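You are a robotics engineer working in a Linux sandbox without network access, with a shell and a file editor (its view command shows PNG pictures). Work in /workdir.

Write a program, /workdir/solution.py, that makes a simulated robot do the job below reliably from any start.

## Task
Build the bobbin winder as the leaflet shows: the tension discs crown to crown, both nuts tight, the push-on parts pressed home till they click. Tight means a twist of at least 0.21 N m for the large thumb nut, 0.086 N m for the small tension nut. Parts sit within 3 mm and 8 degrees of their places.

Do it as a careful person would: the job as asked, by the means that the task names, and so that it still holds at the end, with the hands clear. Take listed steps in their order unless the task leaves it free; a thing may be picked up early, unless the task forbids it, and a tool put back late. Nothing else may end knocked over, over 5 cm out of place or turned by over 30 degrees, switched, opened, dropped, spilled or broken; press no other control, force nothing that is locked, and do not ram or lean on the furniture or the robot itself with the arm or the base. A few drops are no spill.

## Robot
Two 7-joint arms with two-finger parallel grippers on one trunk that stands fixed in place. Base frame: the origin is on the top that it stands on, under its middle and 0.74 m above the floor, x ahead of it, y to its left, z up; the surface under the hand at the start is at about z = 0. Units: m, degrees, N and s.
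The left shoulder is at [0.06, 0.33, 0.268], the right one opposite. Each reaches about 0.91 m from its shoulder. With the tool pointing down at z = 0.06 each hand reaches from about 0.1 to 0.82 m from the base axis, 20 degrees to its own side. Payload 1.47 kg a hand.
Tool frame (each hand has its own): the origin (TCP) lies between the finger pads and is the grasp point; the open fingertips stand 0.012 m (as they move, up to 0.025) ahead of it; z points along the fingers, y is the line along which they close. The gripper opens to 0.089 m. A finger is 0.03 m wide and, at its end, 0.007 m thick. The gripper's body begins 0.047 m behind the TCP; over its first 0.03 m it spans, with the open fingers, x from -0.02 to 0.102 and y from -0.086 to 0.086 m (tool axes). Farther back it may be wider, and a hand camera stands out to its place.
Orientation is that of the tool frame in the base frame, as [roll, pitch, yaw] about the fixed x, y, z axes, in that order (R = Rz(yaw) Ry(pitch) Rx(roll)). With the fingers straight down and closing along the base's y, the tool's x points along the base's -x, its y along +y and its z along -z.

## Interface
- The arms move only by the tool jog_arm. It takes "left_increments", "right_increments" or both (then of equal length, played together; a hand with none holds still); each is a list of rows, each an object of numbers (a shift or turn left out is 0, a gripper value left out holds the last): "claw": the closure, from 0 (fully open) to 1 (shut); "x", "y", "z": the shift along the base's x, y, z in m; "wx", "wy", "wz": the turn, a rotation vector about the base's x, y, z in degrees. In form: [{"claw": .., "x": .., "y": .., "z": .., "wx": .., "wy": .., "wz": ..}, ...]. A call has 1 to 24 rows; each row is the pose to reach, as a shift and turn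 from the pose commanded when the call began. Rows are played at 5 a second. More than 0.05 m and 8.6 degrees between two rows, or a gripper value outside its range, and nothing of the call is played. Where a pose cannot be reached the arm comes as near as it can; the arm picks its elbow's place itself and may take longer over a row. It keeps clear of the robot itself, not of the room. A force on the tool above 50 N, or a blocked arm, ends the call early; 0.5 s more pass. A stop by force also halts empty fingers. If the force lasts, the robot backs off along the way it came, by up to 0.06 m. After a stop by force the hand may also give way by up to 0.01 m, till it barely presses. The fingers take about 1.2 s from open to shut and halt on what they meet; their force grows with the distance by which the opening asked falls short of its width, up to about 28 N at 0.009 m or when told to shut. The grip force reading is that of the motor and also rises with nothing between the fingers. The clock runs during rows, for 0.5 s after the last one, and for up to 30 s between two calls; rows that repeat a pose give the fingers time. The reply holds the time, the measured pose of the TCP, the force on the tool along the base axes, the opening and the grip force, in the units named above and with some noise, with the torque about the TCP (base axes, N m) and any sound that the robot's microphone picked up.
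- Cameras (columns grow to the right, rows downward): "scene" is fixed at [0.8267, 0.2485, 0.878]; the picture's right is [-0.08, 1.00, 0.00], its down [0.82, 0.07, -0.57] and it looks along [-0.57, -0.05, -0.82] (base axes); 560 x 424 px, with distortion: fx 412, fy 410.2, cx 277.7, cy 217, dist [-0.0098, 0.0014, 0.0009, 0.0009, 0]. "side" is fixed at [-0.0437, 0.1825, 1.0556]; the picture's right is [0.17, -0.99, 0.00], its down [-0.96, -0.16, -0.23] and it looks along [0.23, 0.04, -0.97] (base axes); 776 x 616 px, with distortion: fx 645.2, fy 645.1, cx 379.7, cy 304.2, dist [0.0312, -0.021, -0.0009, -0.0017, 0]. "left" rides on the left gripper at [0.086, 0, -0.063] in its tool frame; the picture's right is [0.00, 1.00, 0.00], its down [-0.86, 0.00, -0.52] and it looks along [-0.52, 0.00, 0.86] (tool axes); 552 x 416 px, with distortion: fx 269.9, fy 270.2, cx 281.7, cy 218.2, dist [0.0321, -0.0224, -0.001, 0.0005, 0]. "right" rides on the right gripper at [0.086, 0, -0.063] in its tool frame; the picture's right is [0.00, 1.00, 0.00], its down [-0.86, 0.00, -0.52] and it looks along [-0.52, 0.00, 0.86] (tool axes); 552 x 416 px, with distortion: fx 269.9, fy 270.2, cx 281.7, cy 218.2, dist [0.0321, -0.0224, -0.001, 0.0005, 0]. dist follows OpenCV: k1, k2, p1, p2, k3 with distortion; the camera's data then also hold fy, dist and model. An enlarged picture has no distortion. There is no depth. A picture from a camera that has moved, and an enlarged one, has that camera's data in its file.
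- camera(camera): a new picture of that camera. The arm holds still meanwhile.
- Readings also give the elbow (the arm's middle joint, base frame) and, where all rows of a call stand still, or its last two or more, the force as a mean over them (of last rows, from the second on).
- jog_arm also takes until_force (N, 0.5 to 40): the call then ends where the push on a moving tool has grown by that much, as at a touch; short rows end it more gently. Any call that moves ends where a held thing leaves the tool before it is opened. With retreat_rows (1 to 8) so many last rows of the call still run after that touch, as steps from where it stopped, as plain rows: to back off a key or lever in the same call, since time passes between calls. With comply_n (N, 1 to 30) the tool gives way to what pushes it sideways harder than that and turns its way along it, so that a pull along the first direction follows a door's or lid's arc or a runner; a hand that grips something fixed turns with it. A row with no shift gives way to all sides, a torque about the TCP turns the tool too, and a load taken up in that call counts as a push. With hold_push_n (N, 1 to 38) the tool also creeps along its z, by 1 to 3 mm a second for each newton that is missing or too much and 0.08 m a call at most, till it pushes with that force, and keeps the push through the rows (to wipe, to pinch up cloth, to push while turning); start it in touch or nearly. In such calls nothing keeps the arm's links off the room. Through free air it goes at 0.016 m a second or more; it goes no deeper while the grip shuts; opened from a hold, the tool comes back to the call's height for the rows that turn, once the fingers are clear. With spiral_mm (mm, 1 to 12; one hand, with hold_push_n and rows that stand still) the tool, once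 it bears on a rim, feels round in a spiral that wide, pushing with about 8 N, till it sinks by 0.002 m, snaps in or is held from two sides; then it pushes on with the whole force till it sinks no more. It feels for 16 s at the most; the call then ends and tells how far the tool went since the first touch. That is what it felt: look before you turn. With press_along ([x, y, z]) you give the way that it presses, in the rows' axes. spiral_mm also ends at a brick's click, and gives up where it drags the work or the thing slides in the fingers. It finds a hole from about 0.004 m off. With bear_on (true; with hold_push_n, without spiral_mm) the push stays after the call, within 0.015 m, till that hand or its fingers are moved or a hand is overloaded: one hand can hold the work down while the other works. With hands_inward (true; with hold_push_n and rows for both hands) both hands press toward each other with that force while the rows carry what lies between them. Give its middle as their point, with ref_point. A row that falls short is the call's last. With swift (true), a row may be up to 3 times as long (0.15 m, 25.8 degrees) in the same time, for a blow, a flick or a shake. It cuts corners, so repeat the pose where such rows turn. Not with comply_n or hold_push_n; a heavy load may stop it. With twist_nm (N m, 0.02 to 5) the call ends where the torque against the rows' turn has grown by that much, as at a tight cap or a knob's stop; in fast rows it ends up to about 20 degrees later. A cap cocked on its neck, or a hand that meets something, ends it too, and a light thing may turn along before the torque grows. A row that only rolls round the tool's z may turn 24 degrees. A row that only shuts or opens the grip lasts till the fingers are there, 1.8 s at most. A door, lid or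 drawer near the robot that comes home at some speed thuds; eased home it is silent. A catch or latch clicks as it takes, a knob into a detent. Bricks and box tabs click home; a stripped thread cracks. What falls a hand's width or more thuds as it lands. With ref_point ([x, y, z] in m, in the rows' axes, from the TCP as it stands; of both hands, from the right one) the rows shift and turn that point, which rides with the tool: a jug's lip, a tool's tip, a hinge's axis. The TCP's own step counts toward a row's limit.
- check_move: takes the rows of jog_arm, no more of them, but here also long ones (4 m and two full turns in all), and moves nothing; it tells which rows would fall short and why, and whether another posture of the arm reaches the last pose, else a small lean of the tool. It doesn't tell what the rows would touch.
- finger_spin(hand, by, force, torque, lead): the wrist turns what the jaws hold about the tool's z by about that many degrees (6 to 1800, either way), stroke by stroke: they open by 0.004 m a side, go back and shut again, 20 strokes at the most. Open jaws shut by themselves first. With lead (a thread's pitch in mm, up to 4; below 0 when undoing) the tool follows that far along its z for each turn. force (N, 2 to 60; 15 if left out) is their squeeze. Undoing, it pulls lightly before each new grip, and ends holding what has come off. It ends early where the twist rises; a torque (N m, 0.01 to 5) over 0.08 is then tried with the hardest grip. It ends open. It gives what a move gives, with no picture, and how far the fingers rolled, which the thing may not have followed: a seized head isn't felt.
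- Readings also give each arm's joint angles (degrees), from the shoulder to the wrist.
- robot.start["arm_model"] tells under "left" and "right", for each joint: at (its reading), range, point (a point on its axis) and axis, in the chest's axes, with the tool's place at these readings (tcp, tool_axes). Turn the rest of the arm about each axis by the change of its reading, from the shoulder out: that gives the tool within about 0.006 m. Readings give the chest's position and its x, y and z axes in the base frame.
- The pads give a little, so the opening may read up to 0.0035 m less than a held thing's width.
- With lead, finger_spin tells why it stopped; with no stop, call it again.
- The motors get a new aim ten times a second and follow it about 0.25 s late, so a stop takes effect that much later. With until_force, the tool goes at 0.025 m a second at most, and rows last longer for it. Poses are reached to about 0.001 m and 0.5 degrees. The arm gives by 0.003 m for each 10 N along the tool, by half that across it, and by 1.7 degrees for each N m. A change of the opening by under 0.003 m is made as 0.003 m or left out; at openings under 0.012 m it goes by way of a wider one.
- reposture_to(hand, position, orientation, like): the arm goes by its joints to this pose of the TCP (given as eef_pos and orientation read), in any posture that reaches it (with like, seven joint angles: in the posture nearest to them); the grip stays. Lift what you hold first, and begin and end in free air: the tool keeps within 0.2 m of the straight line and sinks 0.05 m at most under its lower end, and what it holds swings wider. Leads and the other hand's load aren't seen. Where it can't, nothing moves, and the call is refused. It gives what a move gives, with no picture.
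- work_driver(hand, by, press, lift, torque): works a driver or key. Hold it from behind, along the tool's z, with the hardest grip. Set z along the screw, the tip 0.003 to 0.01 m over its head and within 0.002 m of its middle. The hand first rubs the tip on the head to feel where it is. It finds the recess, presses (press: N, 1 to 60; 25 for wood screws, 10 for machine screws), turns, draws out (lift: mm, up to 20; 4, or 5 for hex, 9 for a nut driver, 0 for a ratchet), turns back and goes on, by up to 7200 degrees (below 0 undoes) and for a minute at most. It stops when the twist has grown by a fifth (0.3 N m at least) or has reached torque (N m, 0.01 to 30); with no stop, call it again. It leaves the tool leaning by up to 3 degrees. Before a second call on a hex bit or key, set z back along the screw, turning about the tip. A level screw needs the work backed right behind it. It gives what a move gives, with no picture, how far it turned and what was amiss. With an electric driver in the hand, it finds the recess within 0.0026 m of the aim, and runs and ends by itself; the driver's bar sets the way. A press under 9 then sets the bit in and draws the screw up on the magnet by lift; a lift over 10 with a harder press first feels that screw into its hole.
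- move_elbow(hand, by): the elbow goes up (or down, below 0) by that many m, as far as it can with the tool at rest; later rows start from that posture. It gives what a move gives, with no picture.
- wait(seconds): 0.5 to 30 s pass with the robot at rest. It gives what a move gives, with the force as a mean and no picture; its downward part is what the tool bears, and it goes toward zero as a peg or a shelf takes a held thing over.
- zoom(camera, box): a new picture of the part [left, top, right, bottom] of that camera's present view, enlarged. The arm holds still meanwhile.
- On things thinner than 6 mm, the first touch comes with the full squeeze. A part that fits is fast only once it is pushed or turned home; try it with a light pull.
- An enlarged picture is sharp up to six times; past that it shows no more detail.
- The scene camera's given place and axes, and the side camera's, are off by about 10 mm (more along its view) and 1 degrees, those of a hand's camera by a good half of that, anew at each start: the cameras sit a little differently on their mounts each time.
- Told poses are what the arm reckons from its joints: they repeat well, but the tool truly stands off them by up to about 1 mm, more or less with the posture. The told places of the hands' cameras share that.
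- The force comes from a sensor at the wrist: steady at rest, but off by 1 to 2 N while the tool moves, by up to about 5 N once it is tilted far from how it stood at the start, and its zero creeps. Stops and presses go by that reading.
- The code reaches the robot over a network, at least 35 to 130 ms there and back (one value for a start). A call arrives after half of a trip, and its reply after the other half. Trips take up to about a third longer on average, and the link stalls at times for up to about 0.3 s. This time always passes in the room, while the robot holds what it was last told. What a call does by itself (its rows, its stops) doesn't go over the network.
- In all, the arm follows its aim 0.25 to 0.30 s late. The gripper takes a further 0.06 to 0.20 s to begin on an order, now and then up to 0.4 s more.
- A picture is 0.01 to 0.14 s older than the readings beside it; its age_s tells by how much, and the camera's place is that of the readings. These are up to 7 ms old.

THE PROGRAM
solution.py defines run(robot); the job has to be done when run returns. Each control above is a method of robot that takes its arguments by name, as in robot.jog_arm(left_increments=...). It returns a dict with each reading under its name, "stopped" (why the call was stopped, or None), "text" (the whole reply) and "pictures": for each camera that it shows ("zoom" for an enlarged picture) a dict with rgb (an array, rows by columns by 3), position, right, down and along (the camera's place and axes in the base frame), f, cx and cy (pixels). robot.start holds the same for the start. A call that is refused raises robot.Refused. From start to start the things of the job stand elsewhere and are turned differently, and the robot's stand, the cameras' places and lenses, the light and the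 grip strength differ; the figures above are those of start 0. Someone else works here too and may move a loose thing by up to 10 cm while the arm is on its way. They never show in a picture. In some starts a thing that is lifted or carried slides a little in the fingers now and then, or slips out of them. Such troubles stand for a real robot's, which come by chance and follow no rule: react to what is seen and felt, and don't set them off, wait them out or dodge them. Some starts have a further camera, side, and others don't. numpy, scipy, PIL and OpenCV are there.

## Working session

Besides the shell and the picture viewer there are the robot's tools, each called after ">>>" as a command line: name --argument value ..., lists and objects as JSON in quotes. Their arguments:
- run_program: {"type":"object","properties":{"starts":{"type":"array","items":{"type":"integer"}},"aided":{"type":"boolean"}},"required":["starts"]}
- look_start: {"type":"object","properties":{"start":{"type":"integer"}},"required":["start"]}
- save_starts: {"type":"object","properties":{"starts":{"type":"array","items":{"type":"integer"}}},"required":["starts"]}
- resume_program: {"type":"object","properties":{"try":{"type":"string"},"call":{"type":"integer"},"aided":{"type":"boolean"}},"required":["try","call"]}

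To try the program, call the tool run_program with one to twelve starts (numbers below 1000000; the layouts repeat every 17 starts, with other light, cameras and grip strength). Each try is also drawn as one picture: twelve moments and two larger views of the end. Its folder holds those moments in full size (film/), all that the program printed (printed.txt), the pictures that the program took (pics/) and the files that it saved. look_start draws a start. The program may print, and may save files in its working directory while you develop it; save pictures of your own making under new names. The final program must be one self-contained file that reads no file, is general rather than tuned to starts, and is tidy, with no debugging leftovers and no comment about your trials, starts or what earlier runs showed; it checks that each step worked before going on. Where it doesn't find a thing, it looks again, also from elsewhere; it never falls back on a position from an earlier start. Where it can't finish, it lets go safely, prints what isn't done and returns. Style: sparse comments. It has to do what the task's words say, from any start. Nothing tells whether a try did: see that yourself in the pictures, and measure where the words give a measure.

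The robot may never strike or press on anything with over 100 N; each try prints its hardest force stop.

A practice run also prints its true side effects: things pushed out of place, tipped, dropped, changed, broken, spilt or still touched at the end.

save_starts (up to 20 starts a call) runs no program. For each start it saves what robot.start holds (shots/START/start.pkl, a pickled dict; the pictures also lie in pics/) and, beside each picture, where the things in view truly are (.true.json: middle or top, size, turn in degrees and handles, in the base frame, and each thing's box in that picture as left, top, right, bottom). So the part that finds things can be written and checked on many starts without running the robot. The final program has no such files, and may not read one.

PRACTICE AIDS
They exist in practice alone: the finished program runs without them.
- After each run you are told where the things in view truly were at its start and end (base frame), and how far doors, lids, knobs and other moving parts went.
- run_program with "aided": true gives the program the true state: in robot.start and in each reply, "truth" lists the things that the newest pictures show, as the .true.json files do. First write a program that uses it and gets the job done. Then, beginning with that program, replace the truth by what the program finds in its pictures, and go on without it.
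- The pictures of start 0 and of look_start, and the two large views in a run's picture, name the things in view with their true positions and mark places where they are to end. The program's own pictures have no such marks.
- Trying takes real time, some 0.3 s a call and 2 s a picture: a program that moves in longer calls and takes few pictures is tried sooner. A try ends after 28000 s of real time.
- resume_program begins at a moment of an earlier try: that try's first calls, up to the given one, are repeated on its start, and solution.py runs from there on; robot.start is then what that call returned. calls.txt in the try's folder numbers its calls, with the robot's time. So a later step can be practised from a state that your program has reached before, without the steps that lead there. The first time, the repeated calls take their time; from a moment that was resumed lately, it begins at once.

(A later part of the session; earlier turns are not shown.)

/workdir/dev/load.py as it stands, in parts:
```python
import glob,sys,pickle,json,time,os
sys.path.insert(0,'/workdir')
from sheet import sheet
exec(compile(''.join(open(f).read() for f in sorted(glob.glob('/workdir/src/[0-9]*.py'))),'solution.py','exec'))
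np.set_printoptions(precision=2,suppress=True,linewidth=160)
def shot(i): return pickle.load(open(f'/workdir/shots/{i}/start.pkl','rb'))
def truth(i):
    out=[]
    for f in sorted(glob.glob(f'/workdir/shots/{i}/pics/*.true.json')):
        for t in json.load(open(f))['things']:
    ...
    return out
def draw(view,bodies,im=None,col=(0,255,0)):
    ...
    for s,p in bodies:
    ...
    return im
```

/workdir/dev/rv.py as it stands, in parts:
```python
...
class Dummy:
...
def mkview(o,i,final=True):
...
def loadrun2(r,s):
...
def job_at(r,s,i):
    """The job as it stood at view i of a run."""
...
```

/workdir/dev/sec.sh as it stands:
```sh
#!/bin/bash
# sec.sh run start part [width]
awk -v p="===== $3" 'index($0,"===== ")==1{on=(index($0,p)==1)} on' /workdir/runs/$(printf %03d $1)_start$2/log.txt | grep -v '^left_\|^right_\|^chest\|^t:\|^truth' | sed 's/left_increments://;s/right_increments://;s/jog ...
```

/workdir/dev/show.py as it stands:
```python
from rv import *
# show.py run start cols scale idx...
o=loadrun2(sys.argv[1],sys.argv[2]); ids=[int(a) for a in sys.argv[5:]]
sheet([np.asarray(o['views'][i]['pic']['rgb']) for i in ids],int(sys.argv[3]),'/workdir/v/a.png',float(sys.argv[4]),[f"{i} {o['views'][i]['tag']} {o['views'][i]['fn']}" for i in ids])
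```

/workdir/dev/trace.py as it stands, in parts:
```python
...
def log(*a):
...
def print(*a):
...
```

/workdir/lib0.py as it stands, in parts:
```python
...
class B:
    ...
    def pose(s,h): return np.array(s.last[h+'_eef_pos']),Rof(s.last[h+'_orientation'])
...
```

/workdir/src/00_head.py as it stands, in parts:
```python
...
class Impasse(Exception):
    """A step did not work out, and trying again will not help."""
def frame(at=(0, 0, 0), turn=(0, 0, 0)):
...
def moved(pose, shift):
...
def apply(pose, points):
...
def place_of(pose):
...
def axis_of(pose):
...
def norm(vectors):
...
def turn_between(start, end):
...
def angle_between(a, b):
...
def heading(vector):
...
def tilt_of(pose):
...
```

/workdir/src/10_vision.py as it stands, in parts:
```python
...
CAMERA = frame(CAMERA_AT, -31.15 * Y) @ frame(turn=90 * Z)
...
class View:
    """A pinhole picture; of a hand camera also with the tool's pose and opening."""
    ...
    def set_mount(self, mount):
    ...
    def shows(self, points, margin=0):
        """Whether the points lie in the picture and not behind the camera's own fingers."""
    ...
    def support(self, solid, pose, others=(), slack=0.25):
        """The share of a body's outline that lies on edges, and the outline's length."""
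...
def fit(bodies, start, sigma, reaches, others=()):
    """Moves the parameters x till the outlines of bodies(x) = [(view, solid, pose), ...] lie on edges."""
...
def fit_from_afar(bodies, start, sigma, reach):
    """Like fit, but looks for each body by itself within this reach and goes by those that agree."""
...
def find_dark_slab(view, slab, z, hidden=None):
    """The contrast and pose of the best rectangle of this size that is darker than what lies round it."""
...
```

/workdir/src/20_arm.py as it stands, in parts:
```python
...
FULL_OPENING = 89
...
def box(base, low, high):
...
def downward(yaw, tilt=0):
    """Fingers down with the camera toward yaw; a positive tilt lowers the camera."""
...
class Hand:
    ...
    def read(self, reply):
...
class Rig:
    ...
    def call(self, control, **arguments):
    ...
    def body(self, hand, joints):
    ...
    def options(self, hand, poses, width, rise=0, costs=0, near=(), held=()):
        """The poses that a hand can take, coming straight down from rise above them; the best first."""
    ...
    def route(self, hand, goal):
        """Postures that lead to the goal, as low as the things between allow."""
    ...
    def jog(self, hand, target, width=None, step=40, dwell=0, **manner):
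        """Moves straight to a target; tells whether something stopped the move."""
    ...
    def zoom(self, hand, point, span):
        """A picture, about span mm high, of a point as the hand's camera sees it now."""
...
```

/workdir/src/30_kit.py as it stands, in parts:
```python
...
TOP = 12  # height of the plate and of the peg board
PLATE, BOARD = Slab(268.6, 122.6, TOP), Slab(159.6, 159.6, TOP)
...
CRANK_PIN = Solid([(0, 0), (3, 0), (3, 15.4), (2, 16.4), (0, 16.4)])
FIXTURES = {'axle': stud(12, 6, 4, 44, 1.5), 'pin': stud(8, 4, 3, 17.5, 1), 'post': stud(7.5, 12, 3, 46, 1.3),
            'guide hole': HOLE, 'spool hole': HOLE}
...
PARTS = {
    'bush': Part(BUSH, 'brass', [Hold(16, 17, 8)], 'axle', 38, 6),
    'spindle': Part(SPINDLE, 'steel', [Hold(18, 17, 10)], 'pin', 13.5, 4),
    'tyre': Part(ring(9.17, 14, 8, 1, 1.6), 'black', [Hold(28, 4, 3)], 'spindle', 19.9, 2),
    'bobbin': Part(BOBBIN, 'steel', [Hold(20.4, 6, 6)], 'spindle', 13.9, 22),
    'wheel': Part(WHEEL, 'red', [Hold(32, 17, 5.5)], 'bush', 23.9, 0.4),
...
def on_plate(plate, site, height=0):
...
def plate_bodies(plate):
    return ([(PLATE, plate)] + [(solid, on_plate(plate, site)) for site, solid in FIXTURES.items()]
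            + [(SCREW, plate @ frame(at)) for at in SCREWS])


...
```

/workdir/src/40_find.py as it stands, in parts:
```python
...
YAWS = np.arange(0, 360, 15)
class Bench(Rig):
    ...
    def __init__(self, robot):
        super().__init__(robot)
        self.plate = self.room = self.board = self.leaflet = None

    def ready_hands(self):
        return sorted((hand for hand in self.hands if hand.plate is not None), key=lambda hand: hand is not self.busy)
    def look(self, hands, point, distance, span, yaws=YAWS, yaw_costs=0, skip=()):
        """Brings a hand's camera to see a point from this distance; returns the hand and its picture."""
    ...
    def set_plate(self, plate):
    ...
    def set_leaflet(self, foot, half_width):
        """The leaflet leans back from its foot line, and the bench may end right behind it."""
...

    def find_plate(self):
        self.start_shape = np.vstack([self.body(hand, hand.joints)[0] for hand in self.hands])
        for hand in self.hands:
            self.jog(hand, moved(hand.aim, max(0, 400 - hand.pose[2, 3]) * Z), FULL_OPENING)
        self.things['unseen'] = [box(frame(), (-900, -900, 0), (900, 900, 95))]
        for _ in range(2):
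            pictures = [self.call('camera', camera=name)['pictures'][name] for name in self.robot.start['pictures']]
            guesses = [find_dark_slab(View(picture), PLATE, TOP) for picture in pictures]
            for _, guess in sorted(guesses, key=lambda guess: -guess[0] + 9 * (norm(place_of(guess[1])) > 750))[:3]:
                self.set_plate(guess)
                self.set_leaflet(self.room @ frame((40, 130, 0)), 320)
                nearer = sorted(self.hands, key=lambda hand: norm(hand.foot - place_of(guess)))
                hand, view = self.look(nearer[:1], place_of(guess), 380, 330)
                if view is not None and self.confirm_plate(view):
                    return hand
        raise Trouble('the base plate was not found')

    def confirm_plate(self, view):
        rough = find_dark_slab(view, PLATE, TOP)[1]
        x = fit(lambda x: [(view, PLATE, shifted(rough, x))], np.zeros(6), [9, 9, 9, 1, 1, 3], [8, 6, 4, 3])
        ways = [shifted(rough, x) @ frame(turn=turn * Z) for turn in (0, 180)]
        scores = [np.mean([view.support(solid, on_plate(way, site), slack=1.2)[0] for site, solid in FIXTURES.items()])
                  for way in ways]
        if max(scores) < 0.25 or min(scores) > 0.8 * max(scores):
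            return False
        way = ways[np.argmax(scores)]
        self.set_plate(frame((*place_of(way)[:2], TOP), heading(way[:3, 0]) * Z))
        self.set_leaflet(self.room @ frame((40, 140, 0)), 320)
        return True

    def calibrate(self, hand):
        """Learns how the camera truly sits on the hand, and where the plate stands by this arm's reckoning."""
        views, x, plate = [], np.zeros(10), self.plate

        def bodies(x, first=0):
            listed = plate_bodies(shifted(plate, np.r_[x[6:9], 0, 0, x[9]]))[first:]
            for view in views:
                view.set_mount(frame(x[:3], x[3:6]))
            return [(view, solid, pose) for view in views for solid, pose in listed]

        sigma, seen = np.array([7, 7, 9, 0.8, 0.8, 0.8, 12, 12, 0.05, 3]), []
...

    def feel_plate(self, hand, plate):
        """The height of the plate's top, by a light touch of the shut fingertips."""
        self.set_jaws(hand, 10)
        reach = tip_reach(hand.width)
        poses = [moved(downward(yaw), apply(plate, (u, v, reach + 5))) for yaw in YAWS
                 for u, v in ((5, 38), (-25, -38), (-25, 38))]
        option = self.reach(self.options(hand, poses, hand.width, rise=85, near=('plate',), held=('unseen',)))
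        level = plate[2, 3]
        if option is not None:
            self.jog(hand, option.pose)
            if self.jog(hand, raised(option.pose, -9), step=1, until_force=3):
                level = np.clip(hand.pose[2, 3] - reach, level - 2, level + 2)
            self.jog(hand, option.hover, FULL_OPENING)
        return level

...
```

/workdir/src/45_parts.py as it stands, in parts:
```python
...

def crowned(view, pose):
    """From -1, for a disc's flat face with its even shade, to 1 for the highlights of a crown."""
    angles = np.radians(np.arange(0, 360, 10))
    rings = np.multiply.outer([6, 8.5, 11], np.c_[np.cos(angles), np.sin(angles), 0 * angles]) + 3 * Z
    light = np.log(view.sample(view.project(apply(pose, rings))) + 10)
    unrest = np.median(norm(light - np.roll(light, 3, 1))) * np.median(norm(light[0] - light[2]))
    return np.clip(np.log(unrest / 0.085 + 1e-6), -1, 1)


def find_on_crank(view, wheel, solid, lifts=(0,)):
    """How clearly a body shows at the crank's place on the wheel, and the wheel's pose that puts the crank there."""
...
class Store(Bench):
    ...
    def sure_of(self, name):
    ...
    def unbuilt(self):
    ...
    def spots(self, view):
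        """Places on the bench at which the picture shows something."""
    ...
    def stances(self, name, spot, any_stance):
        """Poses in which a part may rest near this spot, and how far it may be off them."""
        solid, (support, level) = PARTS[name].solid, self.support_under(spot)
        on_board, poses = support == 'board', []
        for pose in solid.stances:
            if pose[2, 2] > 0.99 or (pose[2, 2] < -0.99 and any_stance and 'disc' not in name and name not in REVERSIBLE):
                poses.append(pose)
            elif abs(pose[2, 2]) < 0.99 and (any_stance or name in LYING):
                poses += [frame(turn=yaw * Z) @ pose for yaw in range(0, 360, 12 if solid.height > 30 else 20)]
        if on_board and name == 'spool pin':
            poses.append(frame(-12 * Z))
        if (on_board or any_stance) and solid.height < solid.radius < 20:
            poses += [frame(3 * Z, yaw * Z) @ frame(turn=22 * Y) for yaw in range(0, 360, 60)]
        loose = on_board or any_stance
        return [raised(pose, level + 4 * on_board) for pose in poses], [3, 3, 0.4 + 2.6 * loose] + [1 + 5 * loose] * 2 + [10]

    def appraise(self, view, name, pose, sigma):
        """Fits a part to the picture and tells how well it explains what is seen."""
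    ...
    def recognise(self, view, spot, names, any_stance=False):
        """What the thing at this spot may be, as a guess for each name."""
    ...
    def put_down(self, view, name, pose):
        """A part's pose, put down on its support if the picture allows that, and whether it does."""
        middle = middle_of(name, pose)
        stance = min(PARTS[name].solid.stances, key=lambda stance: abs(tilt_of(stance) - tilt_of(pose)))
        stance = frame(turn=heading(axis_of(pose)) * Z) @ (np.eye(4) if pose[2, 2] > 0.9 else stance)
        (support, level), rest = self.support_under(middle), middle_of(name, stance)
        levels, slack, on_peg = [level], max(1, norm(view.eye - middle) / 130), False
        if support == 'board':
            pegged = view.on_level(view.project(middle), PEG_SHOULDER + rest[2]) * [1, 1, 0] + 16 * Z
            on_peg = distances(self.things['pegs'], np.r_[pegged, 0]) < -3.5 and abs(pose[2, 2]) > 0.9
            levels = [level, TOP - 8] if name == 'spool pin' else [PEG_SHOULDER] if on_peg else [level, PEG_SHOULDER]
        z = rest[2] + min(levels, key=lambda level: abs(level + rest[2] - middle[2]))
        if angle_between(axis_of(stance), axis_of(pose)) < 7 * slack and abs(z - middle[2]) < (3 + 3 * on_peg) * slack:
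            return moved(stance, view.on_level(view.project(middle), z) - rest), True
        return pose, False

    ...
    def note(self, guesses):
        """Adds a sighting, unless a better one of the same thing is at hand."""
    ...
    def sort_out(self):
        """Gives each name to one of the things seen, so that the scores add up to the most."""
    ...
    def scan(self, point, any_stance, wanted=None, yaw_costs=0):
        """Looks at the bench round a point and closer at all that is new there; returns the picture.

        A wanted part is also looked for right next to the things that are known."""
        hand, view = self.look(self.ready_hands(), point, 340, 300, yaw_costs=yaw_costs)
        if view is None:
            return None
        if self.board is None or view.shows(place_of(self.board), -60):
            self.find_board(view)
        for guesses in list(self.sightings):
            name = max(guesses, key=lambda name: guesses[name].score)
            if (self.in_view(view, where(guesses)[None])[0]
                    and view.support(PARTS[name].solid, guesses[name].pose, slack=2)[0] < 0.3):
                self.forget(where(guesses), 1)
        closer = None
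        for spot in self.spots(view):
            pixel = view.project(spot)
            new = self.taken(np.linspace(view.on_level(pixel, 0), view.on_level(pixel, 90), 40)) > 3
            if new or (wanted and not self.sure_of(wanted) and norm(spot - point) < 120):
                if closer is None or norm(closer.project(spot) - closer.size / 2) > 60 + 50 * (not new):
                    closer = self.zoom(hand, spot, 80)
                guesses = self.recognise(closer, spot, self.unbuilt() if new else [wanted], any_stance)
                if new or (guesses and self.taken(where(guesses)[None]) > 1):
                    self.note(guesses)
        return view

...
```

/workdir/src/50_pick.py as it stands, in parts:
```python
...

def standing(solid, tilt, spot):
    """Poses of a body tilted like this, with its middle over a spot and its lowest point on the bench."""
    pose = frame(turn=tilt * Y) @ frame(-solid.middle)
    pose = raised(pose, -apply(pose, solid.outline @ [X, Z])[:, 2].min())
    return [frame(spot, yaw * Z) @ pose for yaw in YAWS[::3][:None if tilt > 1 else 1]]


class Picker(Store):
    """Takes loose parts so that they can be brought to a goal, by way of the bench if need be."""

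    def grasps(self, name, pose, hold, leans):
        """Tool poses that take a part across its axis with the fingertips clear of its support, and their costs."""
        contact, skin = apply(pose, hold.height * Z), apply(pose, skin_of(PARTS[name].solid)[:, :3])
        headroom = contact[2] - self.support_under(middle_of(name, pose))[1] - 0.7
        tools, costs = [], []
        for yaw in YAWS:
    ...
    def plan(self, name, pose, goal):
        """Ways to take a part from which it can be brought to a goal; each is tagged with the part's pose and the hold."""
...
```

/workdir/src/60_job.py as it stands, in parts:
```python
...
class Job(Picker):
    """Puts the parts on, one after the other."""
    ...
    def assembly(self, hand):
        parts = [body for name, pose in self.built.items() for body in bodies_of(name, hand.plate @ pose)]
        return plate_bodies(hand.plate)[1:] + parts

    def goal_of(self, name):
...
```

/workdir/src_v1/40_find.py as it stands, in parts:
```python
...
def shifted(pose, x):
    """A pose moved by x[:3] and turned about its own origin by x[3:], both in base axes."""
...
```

```bash
cd /workdir; python3 - <<'EOF'
p='src/40_find.py'; s=open(p).read()
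a=s.index("    def find_plate(self):"); b=s.index("    def feel_plate(self")
new='''    def find_plate(self):
        """Finds the plate, with the arms kept to the ground that they covered at the start."""
        for hand in self.hands:
            self.jog(hand, moved(hand.aim, max(0, 400 - hand.pose[2, 3]) * Z), FULL_OPENING)
        self.things['unseen'] = [box(frame(), (-900, -900, 0), (900, 900, 95))]
        sides = [frame(turn=yaw * Z) for yaw in YAWS[::2]]
        reaches = [(self.start_shape[:, :3] @ side[:3, 0] + self.start_shape[:, 3]).max() for side in sides]
        self.things['walls'] = [box(side, (max(reach, 250) + 10, -2000, 0), (2000, 2000, 2000))
                                for side, reach in zip(sides, reaches)]
        for distance in (380, 480, 420, 560):
            pictures = [self.call('camera', camera=name)['pictures'][name] for name in self.robot.start['pictures']]
            guesses = [find_dark_slab(View(picture), PLATE, TOP) for picture in pictures]
            for _, guess in sorted(guesses, key=lambda guess: -guess[0] + 9 * (norm(place_of(guess[1])) > 750))[:3]:
                nearer = sorted(self.hands, key=lambda hand: norm(hand.foot - place_of(guess)))
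                hand, view = self.look(nearer, place_of(guess), distance, 330,
                                       yaw_costs=self.random.uniform(0, 1, len(YAWS)))
                if view is not None and self.confirm_plate(view):
                    return hand
        raise Impasse('the base plate was not found')

    def confirm_plate(self, view):
        rough, found = find_dark_slab(view, PLATE, TOP)[1], []
        for way in (rough, rough @ frame(turn=180 * Z)):
            def bodies(x):
                return [(view, *body) for body in plate_bodies(shifted(way, x))[1:]]

            x = fit_from_afar(bodies, np.zeros(6), [15, 15, 9, 0.7, 0.7, 3], 35)
            shares = [view.support(solid, pose, slack=1.2)[0] for _, solid, pose in bodies(x)]
            found.append((np.mean(shares[:len(FIXTURES)]), shifted(way, x)))
        (worse, _), (better, plate) = sorted(found, key=lambda entry: entry[0])
        #L log('   plate %.2f %.2f' % (worse, better), place_of(plate))
        if better < max(0.4, worse + 0.15):
            return False
        self.set_plate(frame((*place_of(plate)[:2], TOP), heading(plate[:3, 0]) * Z))
        self.set_leaflet(self.room @ frame((40, 140, 0)), 320)
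        return True

    def calibrate(self, hand):
        """Learns how the camera truly sits on the hand, and where the plate stands by this arm's reckoning."""
        views, seen, plate = [], [], self.plate
        for height, along in ((240, 0), (200, -40), (170, 40), (125, -65), (125, 65), (125, 0)):
            crowding = sum((3 * np.cos(np.radians(YAWS - yaw) / 2) ** 8 for yaw in seen), 0 * YAWS)
            poses = [moved(downward(yaw), apply(plate, (share * along, 0, height)))
                     for share in (1, 0.5, 0) for yaw in YAWS]
            costs = np.add.outer([0, 2, 4], crowding).ravel()
            option = self.reach(self.options(hand, poses, FULL_OPENING, costs=costs))
            if option is not None:
                seen.append(heading(option.pose[:, 0]))
                views.append(self.zoom(hand, place_of(option.pose) - (height - 10) * Z, height))
        if len(views) < 3:
            return

        def bodies(x):
            listed = plate_bodies(shifted(plate, np.r_[x[6:9], 0, 0, x[9]]))[1:]
            for view in views:
                view.set_mount(frame(x[:3], x[3:6]))
            return [(view, solid, pose) for view in views for solid, pose in listed]

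        sigma = np.array([7, 7, 9, 0.8, 0.8, 0.8, 12, 12, 0.05, 3])
        x = fit_from_afar(bodies, fit_from_afar(bodies, np.zeros(10), sigma, 27), sigma, 12)
        x = fit(bodies, x, sigma, [2.5, 1.5, 1, 0.7])
        plate, x[6:] = shifted(plate, np.r_[x[6:9], 0, 0, x[9]]), 0
        x[8] = self.feel_plate(hand, plate) - plate[2, 3]
        x[:3] += x[8] * CAMERA[:3, :3].T @ -Z
        x = fit(bodies, x, sigma, [1, 0.7, 0.5, 0.5])
        if np.median([view.support(solid, pose, slack=0.4)[0] for view, solid, pose in bodies(x)
                      if view.shows(place_of(pose))]) > 0.3:
            hand.mount, hand.plate = frame(x[:3], x[3:6]), shifted(plate, np.r_[x[6:9], 0, 0, x[9]])

'''
s=s[:a]+new+s[b:]
s=s.replace('''        self.plate = self.room = self.board = self.leaflet = None
''','''        self.plate = self.room = self.board = self.leaflet = None
        self.start_shape = np.vstack([self.body(hand, hand.joints)[0] for hand in self.hands])
''')
# the slab outline is no longer fitted with the plate's fixtures
s=s.replace("plate_bodies(shifted(way, x))[1:]","plate_bodies(shifted(way, x))").replace("x[9]]))[1:]","x[9]]))")
open(p,'w').write(s)
p='src/30_kit.py'; s=open(p).read()
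s=s.replace('''    return ([(PLATE, plate)] + [(solid, on_plate(plate, site)) for site, solid in FIXTURES.items()]
''','''    return ([(solid, on_plate(plate, site)) for site, solid in FIXTURES.items()]
''')
open(p,'w').write(s)
p='src/60_job.py'; s=open(p).read()
s=s.replace("plate_bodies(hand.plate)[1:]","plate_bodies(hand.plate)")
open(p,'w').write(s)
EOF
grep -n "plate_bodies" src/*.py; cd dev; cat > t_conf.py <<'EOF'
from rv import *
for r,ss in ((23,range(8,17)),(18,range(8))):
  for s in ss:
    o=loadrun2(r,s); true=o['state']['plate']
    for i,e in enumerate(o['views'][:4]):
        if e['span']==330:
            R=Dummy(); R.start=o['start']; j=Job(R); t=time.time()
            ok=j.confirm_plate(mkview(o,i,False)); print(r,s,i,ok,(place_of(j.plate)-place_of(true)).round(1) if ok else '', round(heading(j.plate[:,0])-heading(true[:,0]),1) if ok else '',end=' ')
    R=Dummy(); R.start=o['start']; j=Job(R)
    # guesses and fence
    class Stop(Exception): pass
    j.jog=lambda *a,**k:None
    j.call=lambda control,camera=None,**k:o['start']
    def reach(options):
        print('options',len(options),[(x.hand.side,round(x.cost,1),place_of(x.pose).round().tolist()) for x in options[:1]], 'route', options and j.route(options[0].hand,options[0].joints) is not None); raise Stop
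    j.reach=reach
    gs=[(n,)+find_dark_slab(View(p),PLATE,TOP) for n,p in o['start']['pictures'].items()]
    print([(n,round(c,2),round(norm(place_of(g-true)))) for n,c,g in gs],end=' ')
    try: j.find_plate()
    except Stop: pass
EOF
python3 t_conf.py
```

```text
src/30_kit.py:96:def plate_bodies(plate):
src/40_find.py:85:                return [(view, *body) for body in plate_bodies(shifted(way, x))]
src/40_find.py:114:            listed = plate_bodies(shifted(plate, np.r_[x[6:9], 0, 0, x[9]]))
src/60_job.py:33:        return plate_bodies(hand.plate) + parts
23 8 0 True [-0.2 -0.8  0. ] -0.2 [('scene', 0.95, 15), ('right', 0.59, 769), ('left', 0.69, 10), ('side', 0.9, 20)] options 116 [('left', np.float64(3.1), [324.0, 318.0, 256.0])] route True
23 9 0 True [ 5.1 -3.7  0.1] 0.4 [('scene', 0.96, 2), ('right', 0.55, 10), ('left', 0.86, 4), ('side', 0.75, 12)] options 102 [('left', np.float64(2.2), [329.0, 88.0, 293.0])] route True
23 10 0 True [ 3.2 -1.4  0.4] 0.4 23 10 1 True [ 3.6 -1.   0.4] 0.5 23 10 2 True [ 3.  -2.2  0.4] 0.5 [('scene', 0.91, 15), ('right', 0.61, 610), ('left', 0.53, 550), ('side', 0.92, 8)] options 100 [('left', np.float64(3.1), [298.0, 353.0, 256.0])] route True
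23 11 0 True [-1.3 -7.9  0.2] -0.9 [('scene', 0.94, 38), ('right', 0.55, 619), ('left', 0.56, 637), ('side', 0.91, 11)] options 165 [('left', np.float64(2.2), [294.0, 65.0, 256.0])] route True
23 12 0 True [ 0.1 -5.2  0.4] -0.1 [('scene', 0.93, 5), ('right', 0.44, 596), ('left', 0.43, 10), ('side', 0.51, 106)] options 133 [('left', np.float64(3.0), [412.0, 32.0, 256.0])] route False
23 13 0 True [0.3 0.9 0.3] -0.3 [('scene', 0.94, 6), ('right', 0.52, 656), ('left', 0.64, 666), ('side', 0.93, 14)] options 144 [('left', np.float64(1.8), [272.0, 249.0, 293.0])] route True
23 14 0 True [-0.8  5.9  0.2] 0.1 [('scene', 0.67, 33), ('right', 0.55, 659), ('left', 0.54, 827), ('side', 0.59, 12)] options 133 [('left', np.float64(2.8), [369.0, 182.0, 293.0])] route True
23 15 0 True [-5.1  4.7 -0.4] 0.3 [('scene', 0.91, 44), ('right', 0.65, 7), ('left', 0.59, 5), ('side', 0.9, 15)] options 223 [('left', np.float64(1.3), [340.0, 49.0, 293.0])] route True
23 16 0 True [ 2.9 -2.8  0.1] -0.0 [('scene', 0.94, 24), ('right', 0.5, 640), ('left', 0.67, 4), ('side', 0.54, 448)] options 107 [('left', np.float64(2.8), [350.0, 253.0, 293.0])] route True
18 0 0 True [-2.5 -8.1 -0.4] 0.1 [('scene', 0.87, 25), ('right', 0.5, 571), ('left', 0.62, 7), ('side', 0.93, 6)] options 135 [('left', np.float64(2.7), [331.0, 319.0, 256.0])] route True
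18 1 0 True [-4.  -1.4 -1. ] -0.3 [('scene', 0.95, 18), ('right', 0.51, 573), ('left', 0.7, 5), ('side', 0.84, 7)] options 113 [('left', np.float64(2.9), [337.0, 258.0, 293.0])] route True
18 2 0 True [-2.5 -5.5  0.2] 0.2 [('scene', 0.88, 44), ('right', 0.6, 5), ('left', 0.55, 495), ('side', 0.8, 6)] options 104 [('left', np.float64(3.0), [327.0, 308.0, 256.0])] route True
18 3 0 True [ 2.5 -2.7  0.3] -0.7 [('scene', 0.94, 19), ('right', 0.55, 465), ('left', 0.66, 4), ('side', 0.93, 3)] options 174 [('left', np.float64(2.2), [302.0, 27.0, 256.0])] route True
18 4 0 True [ 2.2  0.6 -0.9] -0.0 [('scene', 0.65, 18), ('right', 0.62, 999), ('left', 0.52, 691), ('side', 0.56, 26)] options 39 [('right', np.float64(4.0), [167.0, 186.0, 293.0])] route True
18 5 0 True [-2.9 -4.9  0.4] 0.6 [('scene', 0.95, 15), ('right', 0.54, 619), ('left', 0.54, 686), ('side', 0.91, 12)] options 177 [('right', np.float64(2.3), [172.0, 122.0, 293.0])] route True
18 6 0 True [-3.7  0.9  0. ] 0.3 [('scene', 0.96, 7), ('right', 0.53, 623), ('left', 0.5, 626), ('side', 0.64, 12)] options 115 [('left', np.float64(2.0), [371.0, 260.0, 293.0])] route True
18 7 0 True [ 3.1  2.2 -0.2] 0.7 [('scene', 0.97, 12), ('right', 0.57, 586), ('left', 0.62, 816), ('side', 0.94, 9)] options 178 [('left', np.float64(1.3), [293.0, 41.0, 293.0])] route True
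```

```bash
cd /workdir; python3 - <<'EOF'
p='src/40_find.py'; s=open(p).read()
s=s.replace("for distance in (380, 480, 420, 560):","for distance in (470, 520, 490, 560):")
s=s.replace('''"""Finds the plate, with the arms kept to the ground that they covered at the start."""''','''"""Finds the plate, with the hands kept high and over the ground that the arms covered at the start."""''')
open(p,'w').write(s)
EOF
grep -n "MISHAP" runs/023_start12/log.txt | head -3; dev/sec.sh 23 12 wheel 230 | head -70
```

```text
388:PRINT MISHAP 292.8 the wheel slipped out of the fingers
433:PRINT MISHAP 312.6 the wheel is out of reach
441:PRINT MISHAP 318.8 the wheel is out of reach
===== wheel 264.4 35.61817177
 [271.0] reposture_to hand:left like:[34, 5, 0, 133, 0, 42, 154] -> [421.8 82.6 104.3] w27.7 F [ 0. -0.6 0.1] dq 7.0 | 
 [273.3] jog 2r:claw=0.52 -> [422.6 82. 104.1] w42.5 F [-0.1 -0.5 0.1] | 
 [274.3] wait seconds:0.5 -> [422.7 82.1 104.2] w42.5 F [-0.2 -0.5 0.1] | 
 view 70 left at [423. 82. 6.] 143.0
 seen [423. 82. 6.] [('wheel', 760, 0.9, 0, [422.6, 83.2, 5.5])]
 crank False [-67.65 -0.11 -0.03] (0.781919792970399, 58.13185608623121)
PICK wheel left cost 1.8 lean 0 off [0.01 0.76 0. ] [ 0. -0. -28.24] grip [ 0. -0. 36.35]
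 [279.9] reposture_to hand:left like:[34, 5, 0, 134, 0, 42, 151] -> [422.3 83.7 104.2] w42.5 F [-0.2 -0.4 0.2] dq 7.0 | 
 [281.0] jog 2r:claw=0.52 -> [422.3 83.7 104.1] w42.5 F [-0.2 -0.6 0.2] | 
 [282.0] wait seconds:0.5 -> [422.3 83.7 104.1] w42.5 F [-0.1 -0.4 0.2] | 
 view 71 left at [423. 83. 6.] 143.0
 seen [423. 83. 6.] [('wheel', 756, 0.9, 0, [422.5, 83.5, 5.5])]
 crank False [-67.66 -0.13 -0.04] (0.8575560032771958, 58.13185608623121)
PICK wheel left cost 1.6 lean 0 off [-0.14 0.28 -0. ] [0. 0. 0.09] grip [-0. 0. 36.35]
 [283.5] jog 2r:x=-0.13 y=0.28 z=-49.30 wx=0.00 wy=0.00 wz=0.09 -> [422.3 83.3 55.1] w42.5 F [-0.3 -0.6 0. ] | 
 [284.9] jog 4r:z=-15.70 until_force:4 -> [422.7 83.4 39. ] w42.5 F [-0.1 -0.2 0.1] | 
 [286.1] jog 3r:z=-3.00 until_force:3 -> [422.6 83.3 36.6] w42.5 F [ 0. -0.5 0. ] | 
 [287.8] jog 3r:claw=1.00 -> [422.4 83.3 36.6] w31.2 F [-0.5 -0.4 0.1] | 
 [288.9] wait seconds:0.5 -> [422.4 83.3 36.6] w31.2 F [-0.2 -0.2 0.3] | 
 view 72 left at [422. 83. 6.] 132.0
GRIP wheel rest [-0.18 0.02 -0.32 0.06 -0.01 -0.18] 0.79
 truth-est (tool axes) drive wheel [ 0.86 -0.06 -1.58] 0 0
 [290.0] jog 2r:z=6.00 -> [422.6 83.5 41.4] w31.2 F [-0.2 -0.4 -2.5] | 
 [291.0] jog 2r:z=62.00 -> [422.6 83.9 104.9] w30.8 F [ 0. -0.5 -2.4] | 
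 [292.8] reposture_to hand:left like:[20, -13, 0, 153, 0, 40, 69] -> [414.2 136.4 109.5] w0.0 F [ 0.8 1.8 -0.2] dq 53.0 stopped (left hand): the held thing left the tool; the commanded pose is now the measured | 
PRINT MISHAP 292.8 the wheel slipped out of the fingers
 [294.6] jog 2r:claw=0.52 -> [412.6 133.4 109.3] w42.9 F [-0.1 -0.5 0.3] | 
 [296.6] reposture_to hand:left like:[20, -12, 0, 126, 0, 66, 80] -> [443.6 187.7 252.8] w42.9 F [-0.2 -0.4 0.1] dq 1.0 | 
 [298.2] jog 2r:claw=0.00 -> [443.6 187.6 252.8] w88.9 F [-0.2 -0.4 0.1] | 
 [299.2] wait seconds:0.5 -> [443.6 187.6 252.8] w88.9 F [-0.2 -0.4 0.1] | 
 view 73 left at [414. 136. 8.] 300
 view 74 left at [436. 177. 8.] 80
 seen [436. 177. 8.] []
 view 75 left at [422. 106. 8.] 80
 seen [422. 106. 8.] []
 view 76 left at [186. 89. 8.] 80
 seen [186. 89. 8.] []
 view 77 left at [356. 97. 8.] 80
 seen [356. 97. 8.] []
 view 78 left at [428. 72. 8.] 80
 seen [428. 72. 8.] []
 view 79 left at [195. 61. 20.] 80
 seen [195. 61. 20.] [('small nut', 13, 0.41, 90, [196.9, 86.7, 26.9])]
 view 80 left at [472. 145. 8.] 80
 seen [472. 145. 8.] []
 view 81 left at [472. 105. 8.] 80
 seen [472. 105. 8.] []
 view 82 left at [386. 159. 20.] 80
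 seen [386. 159. 20.] []
 view 83 left at [431. -32. 8.] 80
 seen [431. -32. 8.] [('spool pin', 67, 0.56, 95, [446.9, -26.8, 7.7])]
 [307.1] reposture_to hand:left like:[34, -5, 0, 119, 0, 67, -41] -> [429.6 78.9 252.8] w88.9 F [-0.3 -0.3 0.1] dq 0.0 | 
 [308.1] wait seconds:0.5 -> [429.7 79.1 252.8] w88.9 F [-0.2 -0.3 0. ] | 
 view 84 left at [414. 136. 8.] 300
 view 85 left at [334. 171. 20.] 80
 seen [334. 171. 20.] []
 view 86 left at [348. 149. 20.] 80
 seen [348. 149. 20.] []
 view 87 left at [385. 208. 20.] 80
 seen [385. 208. 20.] []
 view 88 left at [424. 124. 8.] 80
 seen [424. 124. 8.] [('wheel', 110, 0.66, 180, [418.8, 116.4, 16.7])]
 view 89 left at [203. 274. 8.] 80
 seen [203. 274. 8.] []
 [311.5] reposture_to hand:left like:[30, -1, 0, 140, 0, 41, -15] -> [409. 126.5 107.5] w88.9 F [-0.1 -0.3 0. ] dq 1.0 | 
 [312.6] wait seconds:0.5 -> [409. 126.3 107.5] w88.9 F [-0.1 -0.4 0. ] | 
 view 90 left at [419. 116. 17.] 200
 view 91 left at [419. 116. 17.] 143.0
 seen [419. 116. 17.] [('wheel', 173, 0.59, 175, [417.5, 120.9, 11.3])]
```

```bash
cd /workdir/dev; python3 show.py 23 12 3 0.75 72 73 83 84 90 91; grep -c "" ../runs/023_start12/log.txt; python3 -c "
from rv import *
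o=loadrun2(23,12)
print([t for t in o['views'][91]['truth'] if 'wheel' in t['name']])"
```

```text
527
[{'name': 'drive wheel', 'centre': [0.42, 0.119, 0.02], 'size': [0.11, 0.11, 0.026], 'yaw': -77.0, 'tilt': 8, 'foot_top_z': [-0.003, 0.043]}]
```

View /workdir/v/a.png

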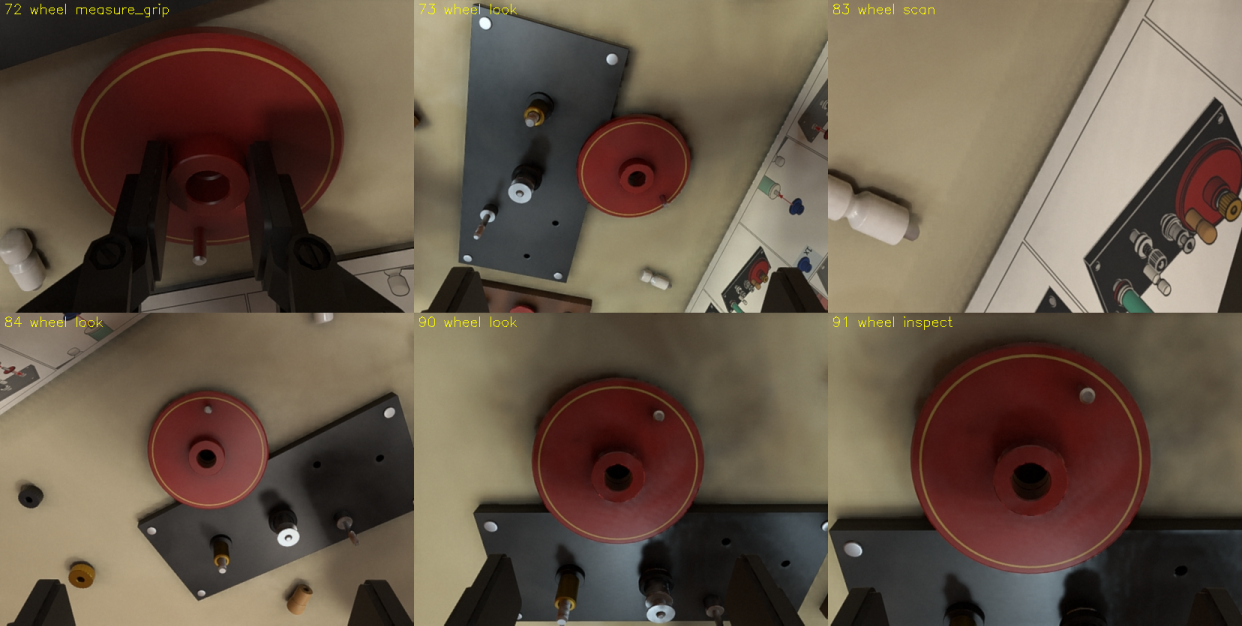

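```bash
cd /workdir; python3 - <<'EOF'
p='src/45_parts.py'; s=open(p).read()
s=s.replace('''        if (on_board or any_stance) and solid.height < solid.radius < 20:
            poses += [frame(3 * Z, yaw * Z) @ frame(turn=22 * Y) for yaw in range(0, 360, 60)]
        loose = on_board or any_stance
''','''        loose = on_board or any_stance
        if loose and solid.height < solid.radius:
            poses += [pose for tilt in ((8, 16, 26) if name == 'wheel' else [22]) for pose in standing(solid, tilt, -Z)]
''')
s=s.replace('''        if angle_between(axis_of(stance), axis_of(pose)) < 7 * slack and abs(z - middle[2]) < (3 + 3 * on_peg) * slack:
''','''        askew = angle_between(axis_of(stance), axis_of(pose)) * (3 if name == 'wheel' else 1)
        if askew < 7 * slack and abs(z - middle[2]) < (3 + 3 * on_peg) * slack:
''')
s=s.replace('''        closer = None
        for spot in self.spots(view):
''','''        closer = None
        for spot in self.spots(view) if 'wheel' in self.unbuilt() else ():
            if not self.sure_of('wheel'):
                self.note(self.recognise(view, spot, ['wheel'], any_stance))
        for spot in self.spots(view):
''')
q='src/50_pick.py'; t=open(q).read()
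a=t.index("def standing("); b=t.index("class Picker")
fn=t[a:b]; t=t[:a]+t[b:]
s=s.replace("def crowned(view",fn+"def crowned(view")
open(p,'w').write(s); open(q,'w').write(t)
EOF
cd dev; cat > t_x.py <<'EOF'
from rv import *
o,j,h=job_at(23,12,73)
j.sightings=[g for g in j.sightings if 'wheel' not in g]; j.sort_out()
for i in (73,84):
    v=mkview(o,i)
    for spot in j.spots(v):
        t=time.time(); g=j.recognise(v,spot,['wheel'],True)
        if g: print(i,spot.round(),[(round(x.score),round(x.share,2),place_of(x.pose),tilt_of(x.pose).round(1)) for x in g.values()],round(time.time()-t,1))
for i in (90,91):
    v=mkview(o,i); t=time.time(); g=j.recognise(v,np.array([419,116,12.]),list(PARTS),True)
    print(i,[(n,round(x.score),round(x.share,2),place_of(x.pose),tilt_of(x.pose).round(1)) for n,x in g.items()],round(time.time()-t,1))
pose=g['wheel'].pose; pose = frame(place_of(pose), turn_between(np.eye(4), find_on_crank(v, pose, CRANK_PIN)[1]))
j.note({'wheel':g['wheel']._replace(pose=pose)}); print(heading(pose[:,0]))
print([(p.hand.side,round(p.cost,1),tilt_of(p.pose)) for p in j.plan('wheel',pose,j.goal_of('wheel'))[:3]])
EOF
python3 t_x.py; cat t_plan.py; python3 t_plan2.py 9 "guide post" | head -50
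```

```text
73 [422. 106.   8.] [(796, 0.92, array([418.05, 119.59,   7.32]), np.float64(8.0))] 0.1
73 [428.  72.   8.] [(451, 0.65, array([420.38, 122.97,  12.77]), np.float64(13.9))] 0.1
84 [424. 124.   8.] [(779, 0.91, array([418.5 , 119.87,   6.7 ]), np.float64(7.0))] 0.1
84 [412. 125.   8.] [(779, 0.91, array([418.5 , 119.87,   6.7 ]), np.float64(7.0))] 0.1
90 [('wheel', 761, 0.91, array([418.28, 120.19,   7.47]), np.float64(7.8))] 0.4
91 [('wheel', 742, 0.89, array([418.26, 120.21,   7.53]), np.float64(7.6))] 0.3
-76.74486772453358
[('left', np.float64(2.1), np.float64(172.4289595342719)), ('left', np.float64(2.2), np.float64(172.42895953427188)), ('left', np.float64(2.4), np.float64(172.4289595342719))]
from rv import *
import sys
def truejob(s):
    o=pickle.load(open(f'/workdir/dev/data/{s}.pkl','rb')); o['start']=shot(s); o['state'].pop('loose',0); j=mkjob(o,Job)
    for h in j.hands:
        if h.plate is None: h.plate=j.plate
    for s2,i,rec in REC:
        if s2==s and rec: j.note({r[0]:Guess(r[1],r[2],r[5]) for r in rec})
    for n,t in truths(o).items():
        if n not in j.loose and t['tilt']==0: j.note({n:Guess(50,1,frame((*(1000*np.array(t['centre'][:2])),0)))})
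    for g in j.sightings:
        for n in g:
            p=g[n].pose
            if p[2,2]>0.97:
                lv=min((0,4,12,20),key=lambda z:abs(z-p[2,3])); g[n]=g[n]._replace(pose=frame((*p[:2,3],lv)))
    j.sort_out()
    j.things['unseen'] = [box(frame(), (-900, -900, 0), (900, 900, 56))]
    return j
def describe(j,n,pl,goal):
    if not pl: return f'{n[:7]}:NONE'
    p=pl[0]; pose,hold=p.tag; grip=inverse(p.pose)@pose; q=j.place_options(p.hand,n,grip,hold.width,goal)[0]; j.busy=p.hand
    lift=q.tag[1]; a,b=np.degrees(np.arcsin(-p.pose[2,0])),np.degrees(np.arcsin(-q.pose[2,0]))
    return f'{n[:7]}:{p.hand.side[0]}{p.cost:.0f}'+(f'/t{a:.0f},{b:.0f}' if abs(a)+abs(b)>1 else '')+(f'/+{lift:.0f}' if lift>.5 else '')
def put(j,n):
    if n in j.loose: j.forget(middle_of(n,j.loose[n].pose),5)
    j.built[n]=j.home(n); j.sort_out()
REC=pickle.load(open('/workdir/dev/rec0.pkl','rb'))+pickle.load(open('/workdir/dev/rec1.pkl','rb'))
if __name__=='__main__':
  for s in map(int,sys.argv[1:]):
    j=truejob(s); out=[]; t0=time.process_time()
    for n in PARTS:
        g=j.goal_of(n); out.append(describe(j,n,j.plan(n,j.loose[n].pose,g),g)); put(j,n)
    print(s,' '.join(out),round(time.process_time()-t0),flush=True)
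pose [354.03  44.89   7.01] [-0.99  0.1   0.  ] in room [ 68.38 103.44   7.01] [ 0.63 -0.78  0.  ] leaflet v [-58.56 214.17   0.  ]
(-22, 0, 36, 18, 0, -9) lean 26 c5.0 plate -2.1 [[], []] place [[(np.float64(3.6), 0)], [(np.float64(4.3), 0)]]
(-24, 0, 37, 18, 0, -9) lean 26 c5.0 plate -2.2 [[], []] place [[(np.float64(3.0), 0)], [(np.float64(3.7), 0)]]
(-11, 0, 51, 11, 0, -16) lean 55 c5.4 board -20.7 [[], []] place [[(np.float64(0.5), 0)], [(np.float64(0.8), 0)]]
(-10, 0, 50, 11, 0, -16) lean 55 c5.0 board -20.7 [[], []] place [[(np.float64(0.6), 0)], [(np.float64(1.0), 0)]]
(-24, 0, 33, 19, 0, -7) lean 20 c5.0 plate -1.7 [[], []] place [[(np.float64(7.5), 0)], [(np.float64(8.5), 0)]]
(-27, 0, 34, 19, 0, -7) lean 20 c4.9 plate -3.1 [[], []] place [[(np.float64(5.8), 0)], [(np.float64(6.4), 0)]]
(-16, 0, 47, 14, 0, -14) lean 45 c5.2 board -23.7 [[], []] place [[(np.float64(1.2), 0)], [(np.float64(1.3), 0)]]
(-15, 0, 46, 14, 0, -14) lean 45 c5.0 board -23.7 [[], []] place [[(np.float64(1.4), 0)], [(np.float64(1.6), 0)]]
(-2, 0, 53, 7, 0, -19) lean 70 c4.6 board -10.4 [[], []] place [[(np.float64(0.3), 0)], [(np.float64(0.7), 0)]]
(-19, 0, 41, 16, 0, -11) lean 35 c5.0 plate -2.7 [[], []] place [[(np.float64(2.0), 0)], [(np.float64(2.4), 0)]]
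(-20, 0, 42, 16, 0, -11) lean 35 c5.1 plate -2.7 [[], []] place [[(np.float64(1.9), 0)], [(np.float64(2.3), 0)]]
(-6, 0, 52, 9, 0, -18) lean 63 c4.8 board -15.9 [[], []] place [[(np.float64(0.4), 0)], [(np.float64(0.7), 0)]]
(24, 0, 37, -18, 0, -9) lean 26 c5.0 plate -2.2 [[], []] place [[], []]
(22, 0, 36, -18, 0, -9) lean 26 c5.0 plate -2.1 [[], []] place [[], []]
(6, 0, 52, -9, 0, -18) lean 63 c4.8 board -4.9 [[], []] place [[(np.float64(0.7), 0)], [(np.float64(0.8), 0)]]
(20, 0, 42, -16, 0, -11) lean 35 c5.1 plate -2.7 [[], []] place [[], []]
(19, 0, 41, -16, 0, -11) lean 35 c5.0 plate -2.7 [[], []] place [[], []]
(2, 0, 53, -7, 0, -19) lean 70 c4.6 board -17.1 [[], []] place [[(np.float64(0.5), 0)], [(np.float64(0.7), 0)]]
(15, 0, 46, -14, 0, -14) lean 45 c5.0 plate -3.5 [[], []] place [[(np.float64(1.7), 0)], [(np.float64(2.3), 0)]]
(16, 0, 47, -14, 0, -14) lean 45 c5.2 plate -3.5 [[], []] place [[(np.float64(1.4), 0)], [(np.float64(2.0), 0)]]
(27, 0, 34, -19, 0, -7) lean 20 c4.9 plate -3.1 [[], []] place [[], []]
(24, 0, 33, -19, 0, -7) lean 20 c5.0 plate -1.7 [[], []] place [[], []]
(10, 0, 50, -11, 0, -16) lean 55 c5.0 plate -4.5 [[], []] place [[(np.float64(1.1), 0)], [(np.float64(1.2), 0)]]
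(11, 0, 51, -11, 0, -16) lean 55 c5.4 plate -4.8 [[], []] place [[(np.float64(0.9), 0)], [(np.float64(1.1), 0)]]
```

```bash
cd /workdir; for s in 10 11 15 16; do echo "--- $s"; grep -B12 "fingers missed" runs/023_start$s/log.txt | cut -c1-230 | head -14; done
```

```text
--- 10
CHECK spool [-0.74 -0.14  0.25  0.7  -0.69 -0.  ] 0.90
===== stopper 1300.3 208.115556081
  [1303.0] reposture_to hand:right like:[41, -6, 0, 145, 0, 41, 146] -> [343.8 -78.  109.4] w34.7 F [-0.3  1.2  0.4] dq 0.0  | stops so far: 6, the hardest at 92 N
  [1305.1] jog_arm right_increments:2r:claw=0.70 -> [344.8 -78.8 109.4] w26.9 F [-0.3  1.   0.9]   | stops so far: 6, the hardest at 92 N
  [1306.2] wait seconds:0.5 -> [344.7 -78.7 109.4] w26.9 F [-0.2  1.   0.8]   | stops so far: 6, the hardest at 92 N
  view 190 right at [344. -79.  17.] 52.800000000000004
   seen [344. -79.  17.] [('stopper', 108, 0.73, 0, [344.0, -78.6, 16.7])]
PICK stopper right cost 3.5 lean 0 off [-0.18  0.01 -0.  ] [-0.  0.  0.] grip [-0.   -0.   29.79]
  [1307.3] jog_arm right_increments:2r:x=-0.18 y=0.01 z=-51.50 wx=-0.00 wy=0.00 -> [343.9 -79.   57.6] w26.9 F [-0.5  1.4  0.7]   | stops so far: 6, the hardest at 92 N
  [1308.7] jog_arm right_increments:4r:z=-13.50 until_force:4 -> [344.2 -78.4  44.8] w26.9 F [-0.5  1.   0.8]   | stops so far: 6, the hardest at 92 N
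  [1309.9] jog_arm right_increments:3r:z=-3.00 until_force:3 -> [344.4 -78.4  42.3] w26.9 F [-0.3  1.1  0.2]   | stops so far: 6, the hardest at 92 N
  [1311.7] jog_arm right_increments:3r:claw=1.00 -> [344.3 -78.5  42.2] w0.0 F [-0.1  1.2  0.4]   | stops so far: 6, the hardest at 92 N
PRINT MISHAP 1311.7 the fingers missed the stopper
--- 11
LOOSE {'lower disc': 61, 'spring': 57, 'stopper': 102, 'spool pin': 121, 'washer': 59, 'spool': 173, 'upper disc': 58, 'felt': 103, 'wheel': 713, 'spindle': 94, 'bush': 83, 'small nut': 88, 'knob': 48, 'guide post': 85, 'tyre': 14
===== bush 129.5 24.485632466
  [131.8] reposture_to hand:left like:[-19, -31, 0, 168, 0, 43, 146] -> [307.2 417.1 102.3] w88.8 F [0.1 0.2 0.1] dq 1.0  | 
  [133.6] jog_arm left_increments:2r:claw=0.70 -> [307.2 417.1 102.3] w26.8 F [0.1 0.2 0.1]   | 
  [134.7] wait seconds:0.5 -> [307.2 417.1 102.3] w26.8 F [0.3 0.3 0.1]   | 
  view 65 left at [307. 417.  12.] 48.730000000000004
   seen [307. 417.  12.] [('bush', 87, 0.87, 0, [308.7, 417.3, 12.2])]
PICK bush left cost 4.3 lean 0 off [1.39 0.57 0.  ] [ 0. -0.  0.] grip [-0.    0.   34.29]
  [136.0] jog_arm left_increments:2r:x=1.39 y=0.57 z=-44.70 wx=0.00 wy=-0.00 -> [308.5 417.5  57.1] w26.8 F [ 0.   0.1 -0.2]   | 
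  [137.8] jog_arm left_increments:6r:z=-20.30 until_force:4 -> [308.5 417.6  37.2] w26.8 F [0.2 0.3 0. ]   | 
  [139.0] jog_arm left_increments:3r:z=-3.00 until_force:3 -> [308.8 417.5  34.2] w26.8 F [ 0.2  0.2 -0.1]   | 
  [140.6] jog_arm left_increments:3r:claw=1.00 -> [308.7 417.5  34.1] w0.0 F [ 0.1  0.  -0.1]   | 
PRINT MISHAP 140.6 the fingers missed the bush
--- 15
PICK wheel left cost 1.6 lean 0 off [-1.31 -1.18  0.02] [ -0.01   0.   -14.17] grip [-0.    0.   36.35]
  [309.4] reposture_to hand:left like:[9, 15, 0, 120, 0, 45, 76] -> [551.8 251.  104.5] w42.9 F [ 0.1 -0.1 -0.3] dq 0.0  | 
  [310.5] jog_arm left_increments:2r:claw=0.52 -> [551.9 251.  104.5] w42.9 F [ 0.1 -0.4 -0.1]   | 
  [311.6] wait seconds:0.5 -> [551.8 250.9 104.5] w42.9 F [ 0.  -0.2 -0.2]   | 
  view 69 left at [551. 251.   6.] 143.0
   seen [551. 251.   6.] [('wheel', 715, 0.86, 0, [551.5, 251.2, 5.5])]
   crank False [-152.68    0.07   -0.01] (0.8470703311019515, 58.13185608623121)
PICK wheel left cost 1.5 lean 0 off [-0.02 -0.14 -0.  ] [0.   0.   0.06] grip [ 0.    0.   36.35]
  [313.2] jog_arm left_increments:2r:x=-0.02 y=-0.14 z=-49.30 wx=0.00 wy=0.00 wz=0.06 -> [551.5 251.1  55.3] w42.9 F [ 0.3 -0.1 -0.1]   | 
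  [314.6] jog_arm left_increments:4r:z=-15.70 until_force:4 -> [551.3 251.1  39. ] w42.9 F [ 0.4 -0.1 -0.3]   | 
  [316.0] jog_arm left_increments:3r:z=-3.00 until_force:3 -> [551.5 250.8  35.9] w42.9 F [-0.2 -0.2 -0.3]   | 
  [318.1] jog_arm left_increments:3r:claw=1.00 -> [551.6 250.8  36.8] w0.0 F [ 0.  -0.8 -0.1]   | 
PRINT MISHAP 318.1 the fingers missed the wheel
--- 16
PICK wheel left cost 2.0 lean 0 off [0.12 0.1  0.01] [ -0.    -0.   -82.39] grip [ 0.    0.   36.35]
  [295.2] reposture_to hand:left like:[14, 17, 0, 117, 0, 46, 152] -> [555.5 201.9 104.1] w42.8 F [0.2 0.1 0.7] dq 1.0  | 
  [296.3] jog_arm left_increments:2r:claw=0.52 -> [555.5 201.8 104.1] w42.8 F [0.2 0.  0.7]   | 
  [297.3] wait seconds:0.5 -> [555.5 201.8 104.1] w42.8 F [0.1 0.  0.7]   | 
  view 92 left at [555. 202.   6.] 143.0
   seen [555. 202.   6.] [('wheel', 741, 0.88, 0, [555.4, 201.7, 5.5])]
   crank False [-128.63    0.15    0.02] (0.7389204269287888, 58.13185608623121)
PICK wheel left cost 1.6 lean 0 off [ 0.04 -0.11  0.  ] [-0.   -0.   -0.02] grip [-0.    0.   36.35]
  [298.8] jog_arm left_increments:2r:x=0.04 y=-0.11 z=-49.30 wx=-0.00 wy=-0.00 wz=-0.02 -> [555.3 201.9  55.5] w42.8 F [ 0.1 -0.1  0.8]   | 
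  [300.2] jog_arm left_increments:4r:z=-15.70 until_force:4 -> [555.1 201.9  39.7] w42.8 F [ 0.1 -0.3  1.1]   | 
  [301.4] jog_arm left_increments:3r:z=-3.00 until_force:3 -> [555.3 201.9  36.1] w42.8 F [ 0.2 -0.1  0.9]   | 
  [303.2] jog_arm left_increments:3r:claw=1.00 -> [555.3 201.9  36.2] w0.0 F [ 0.2 -0.1  0.8]   | 
PRINT MISHAP 303.2 the fingers missed the wheel
--
```

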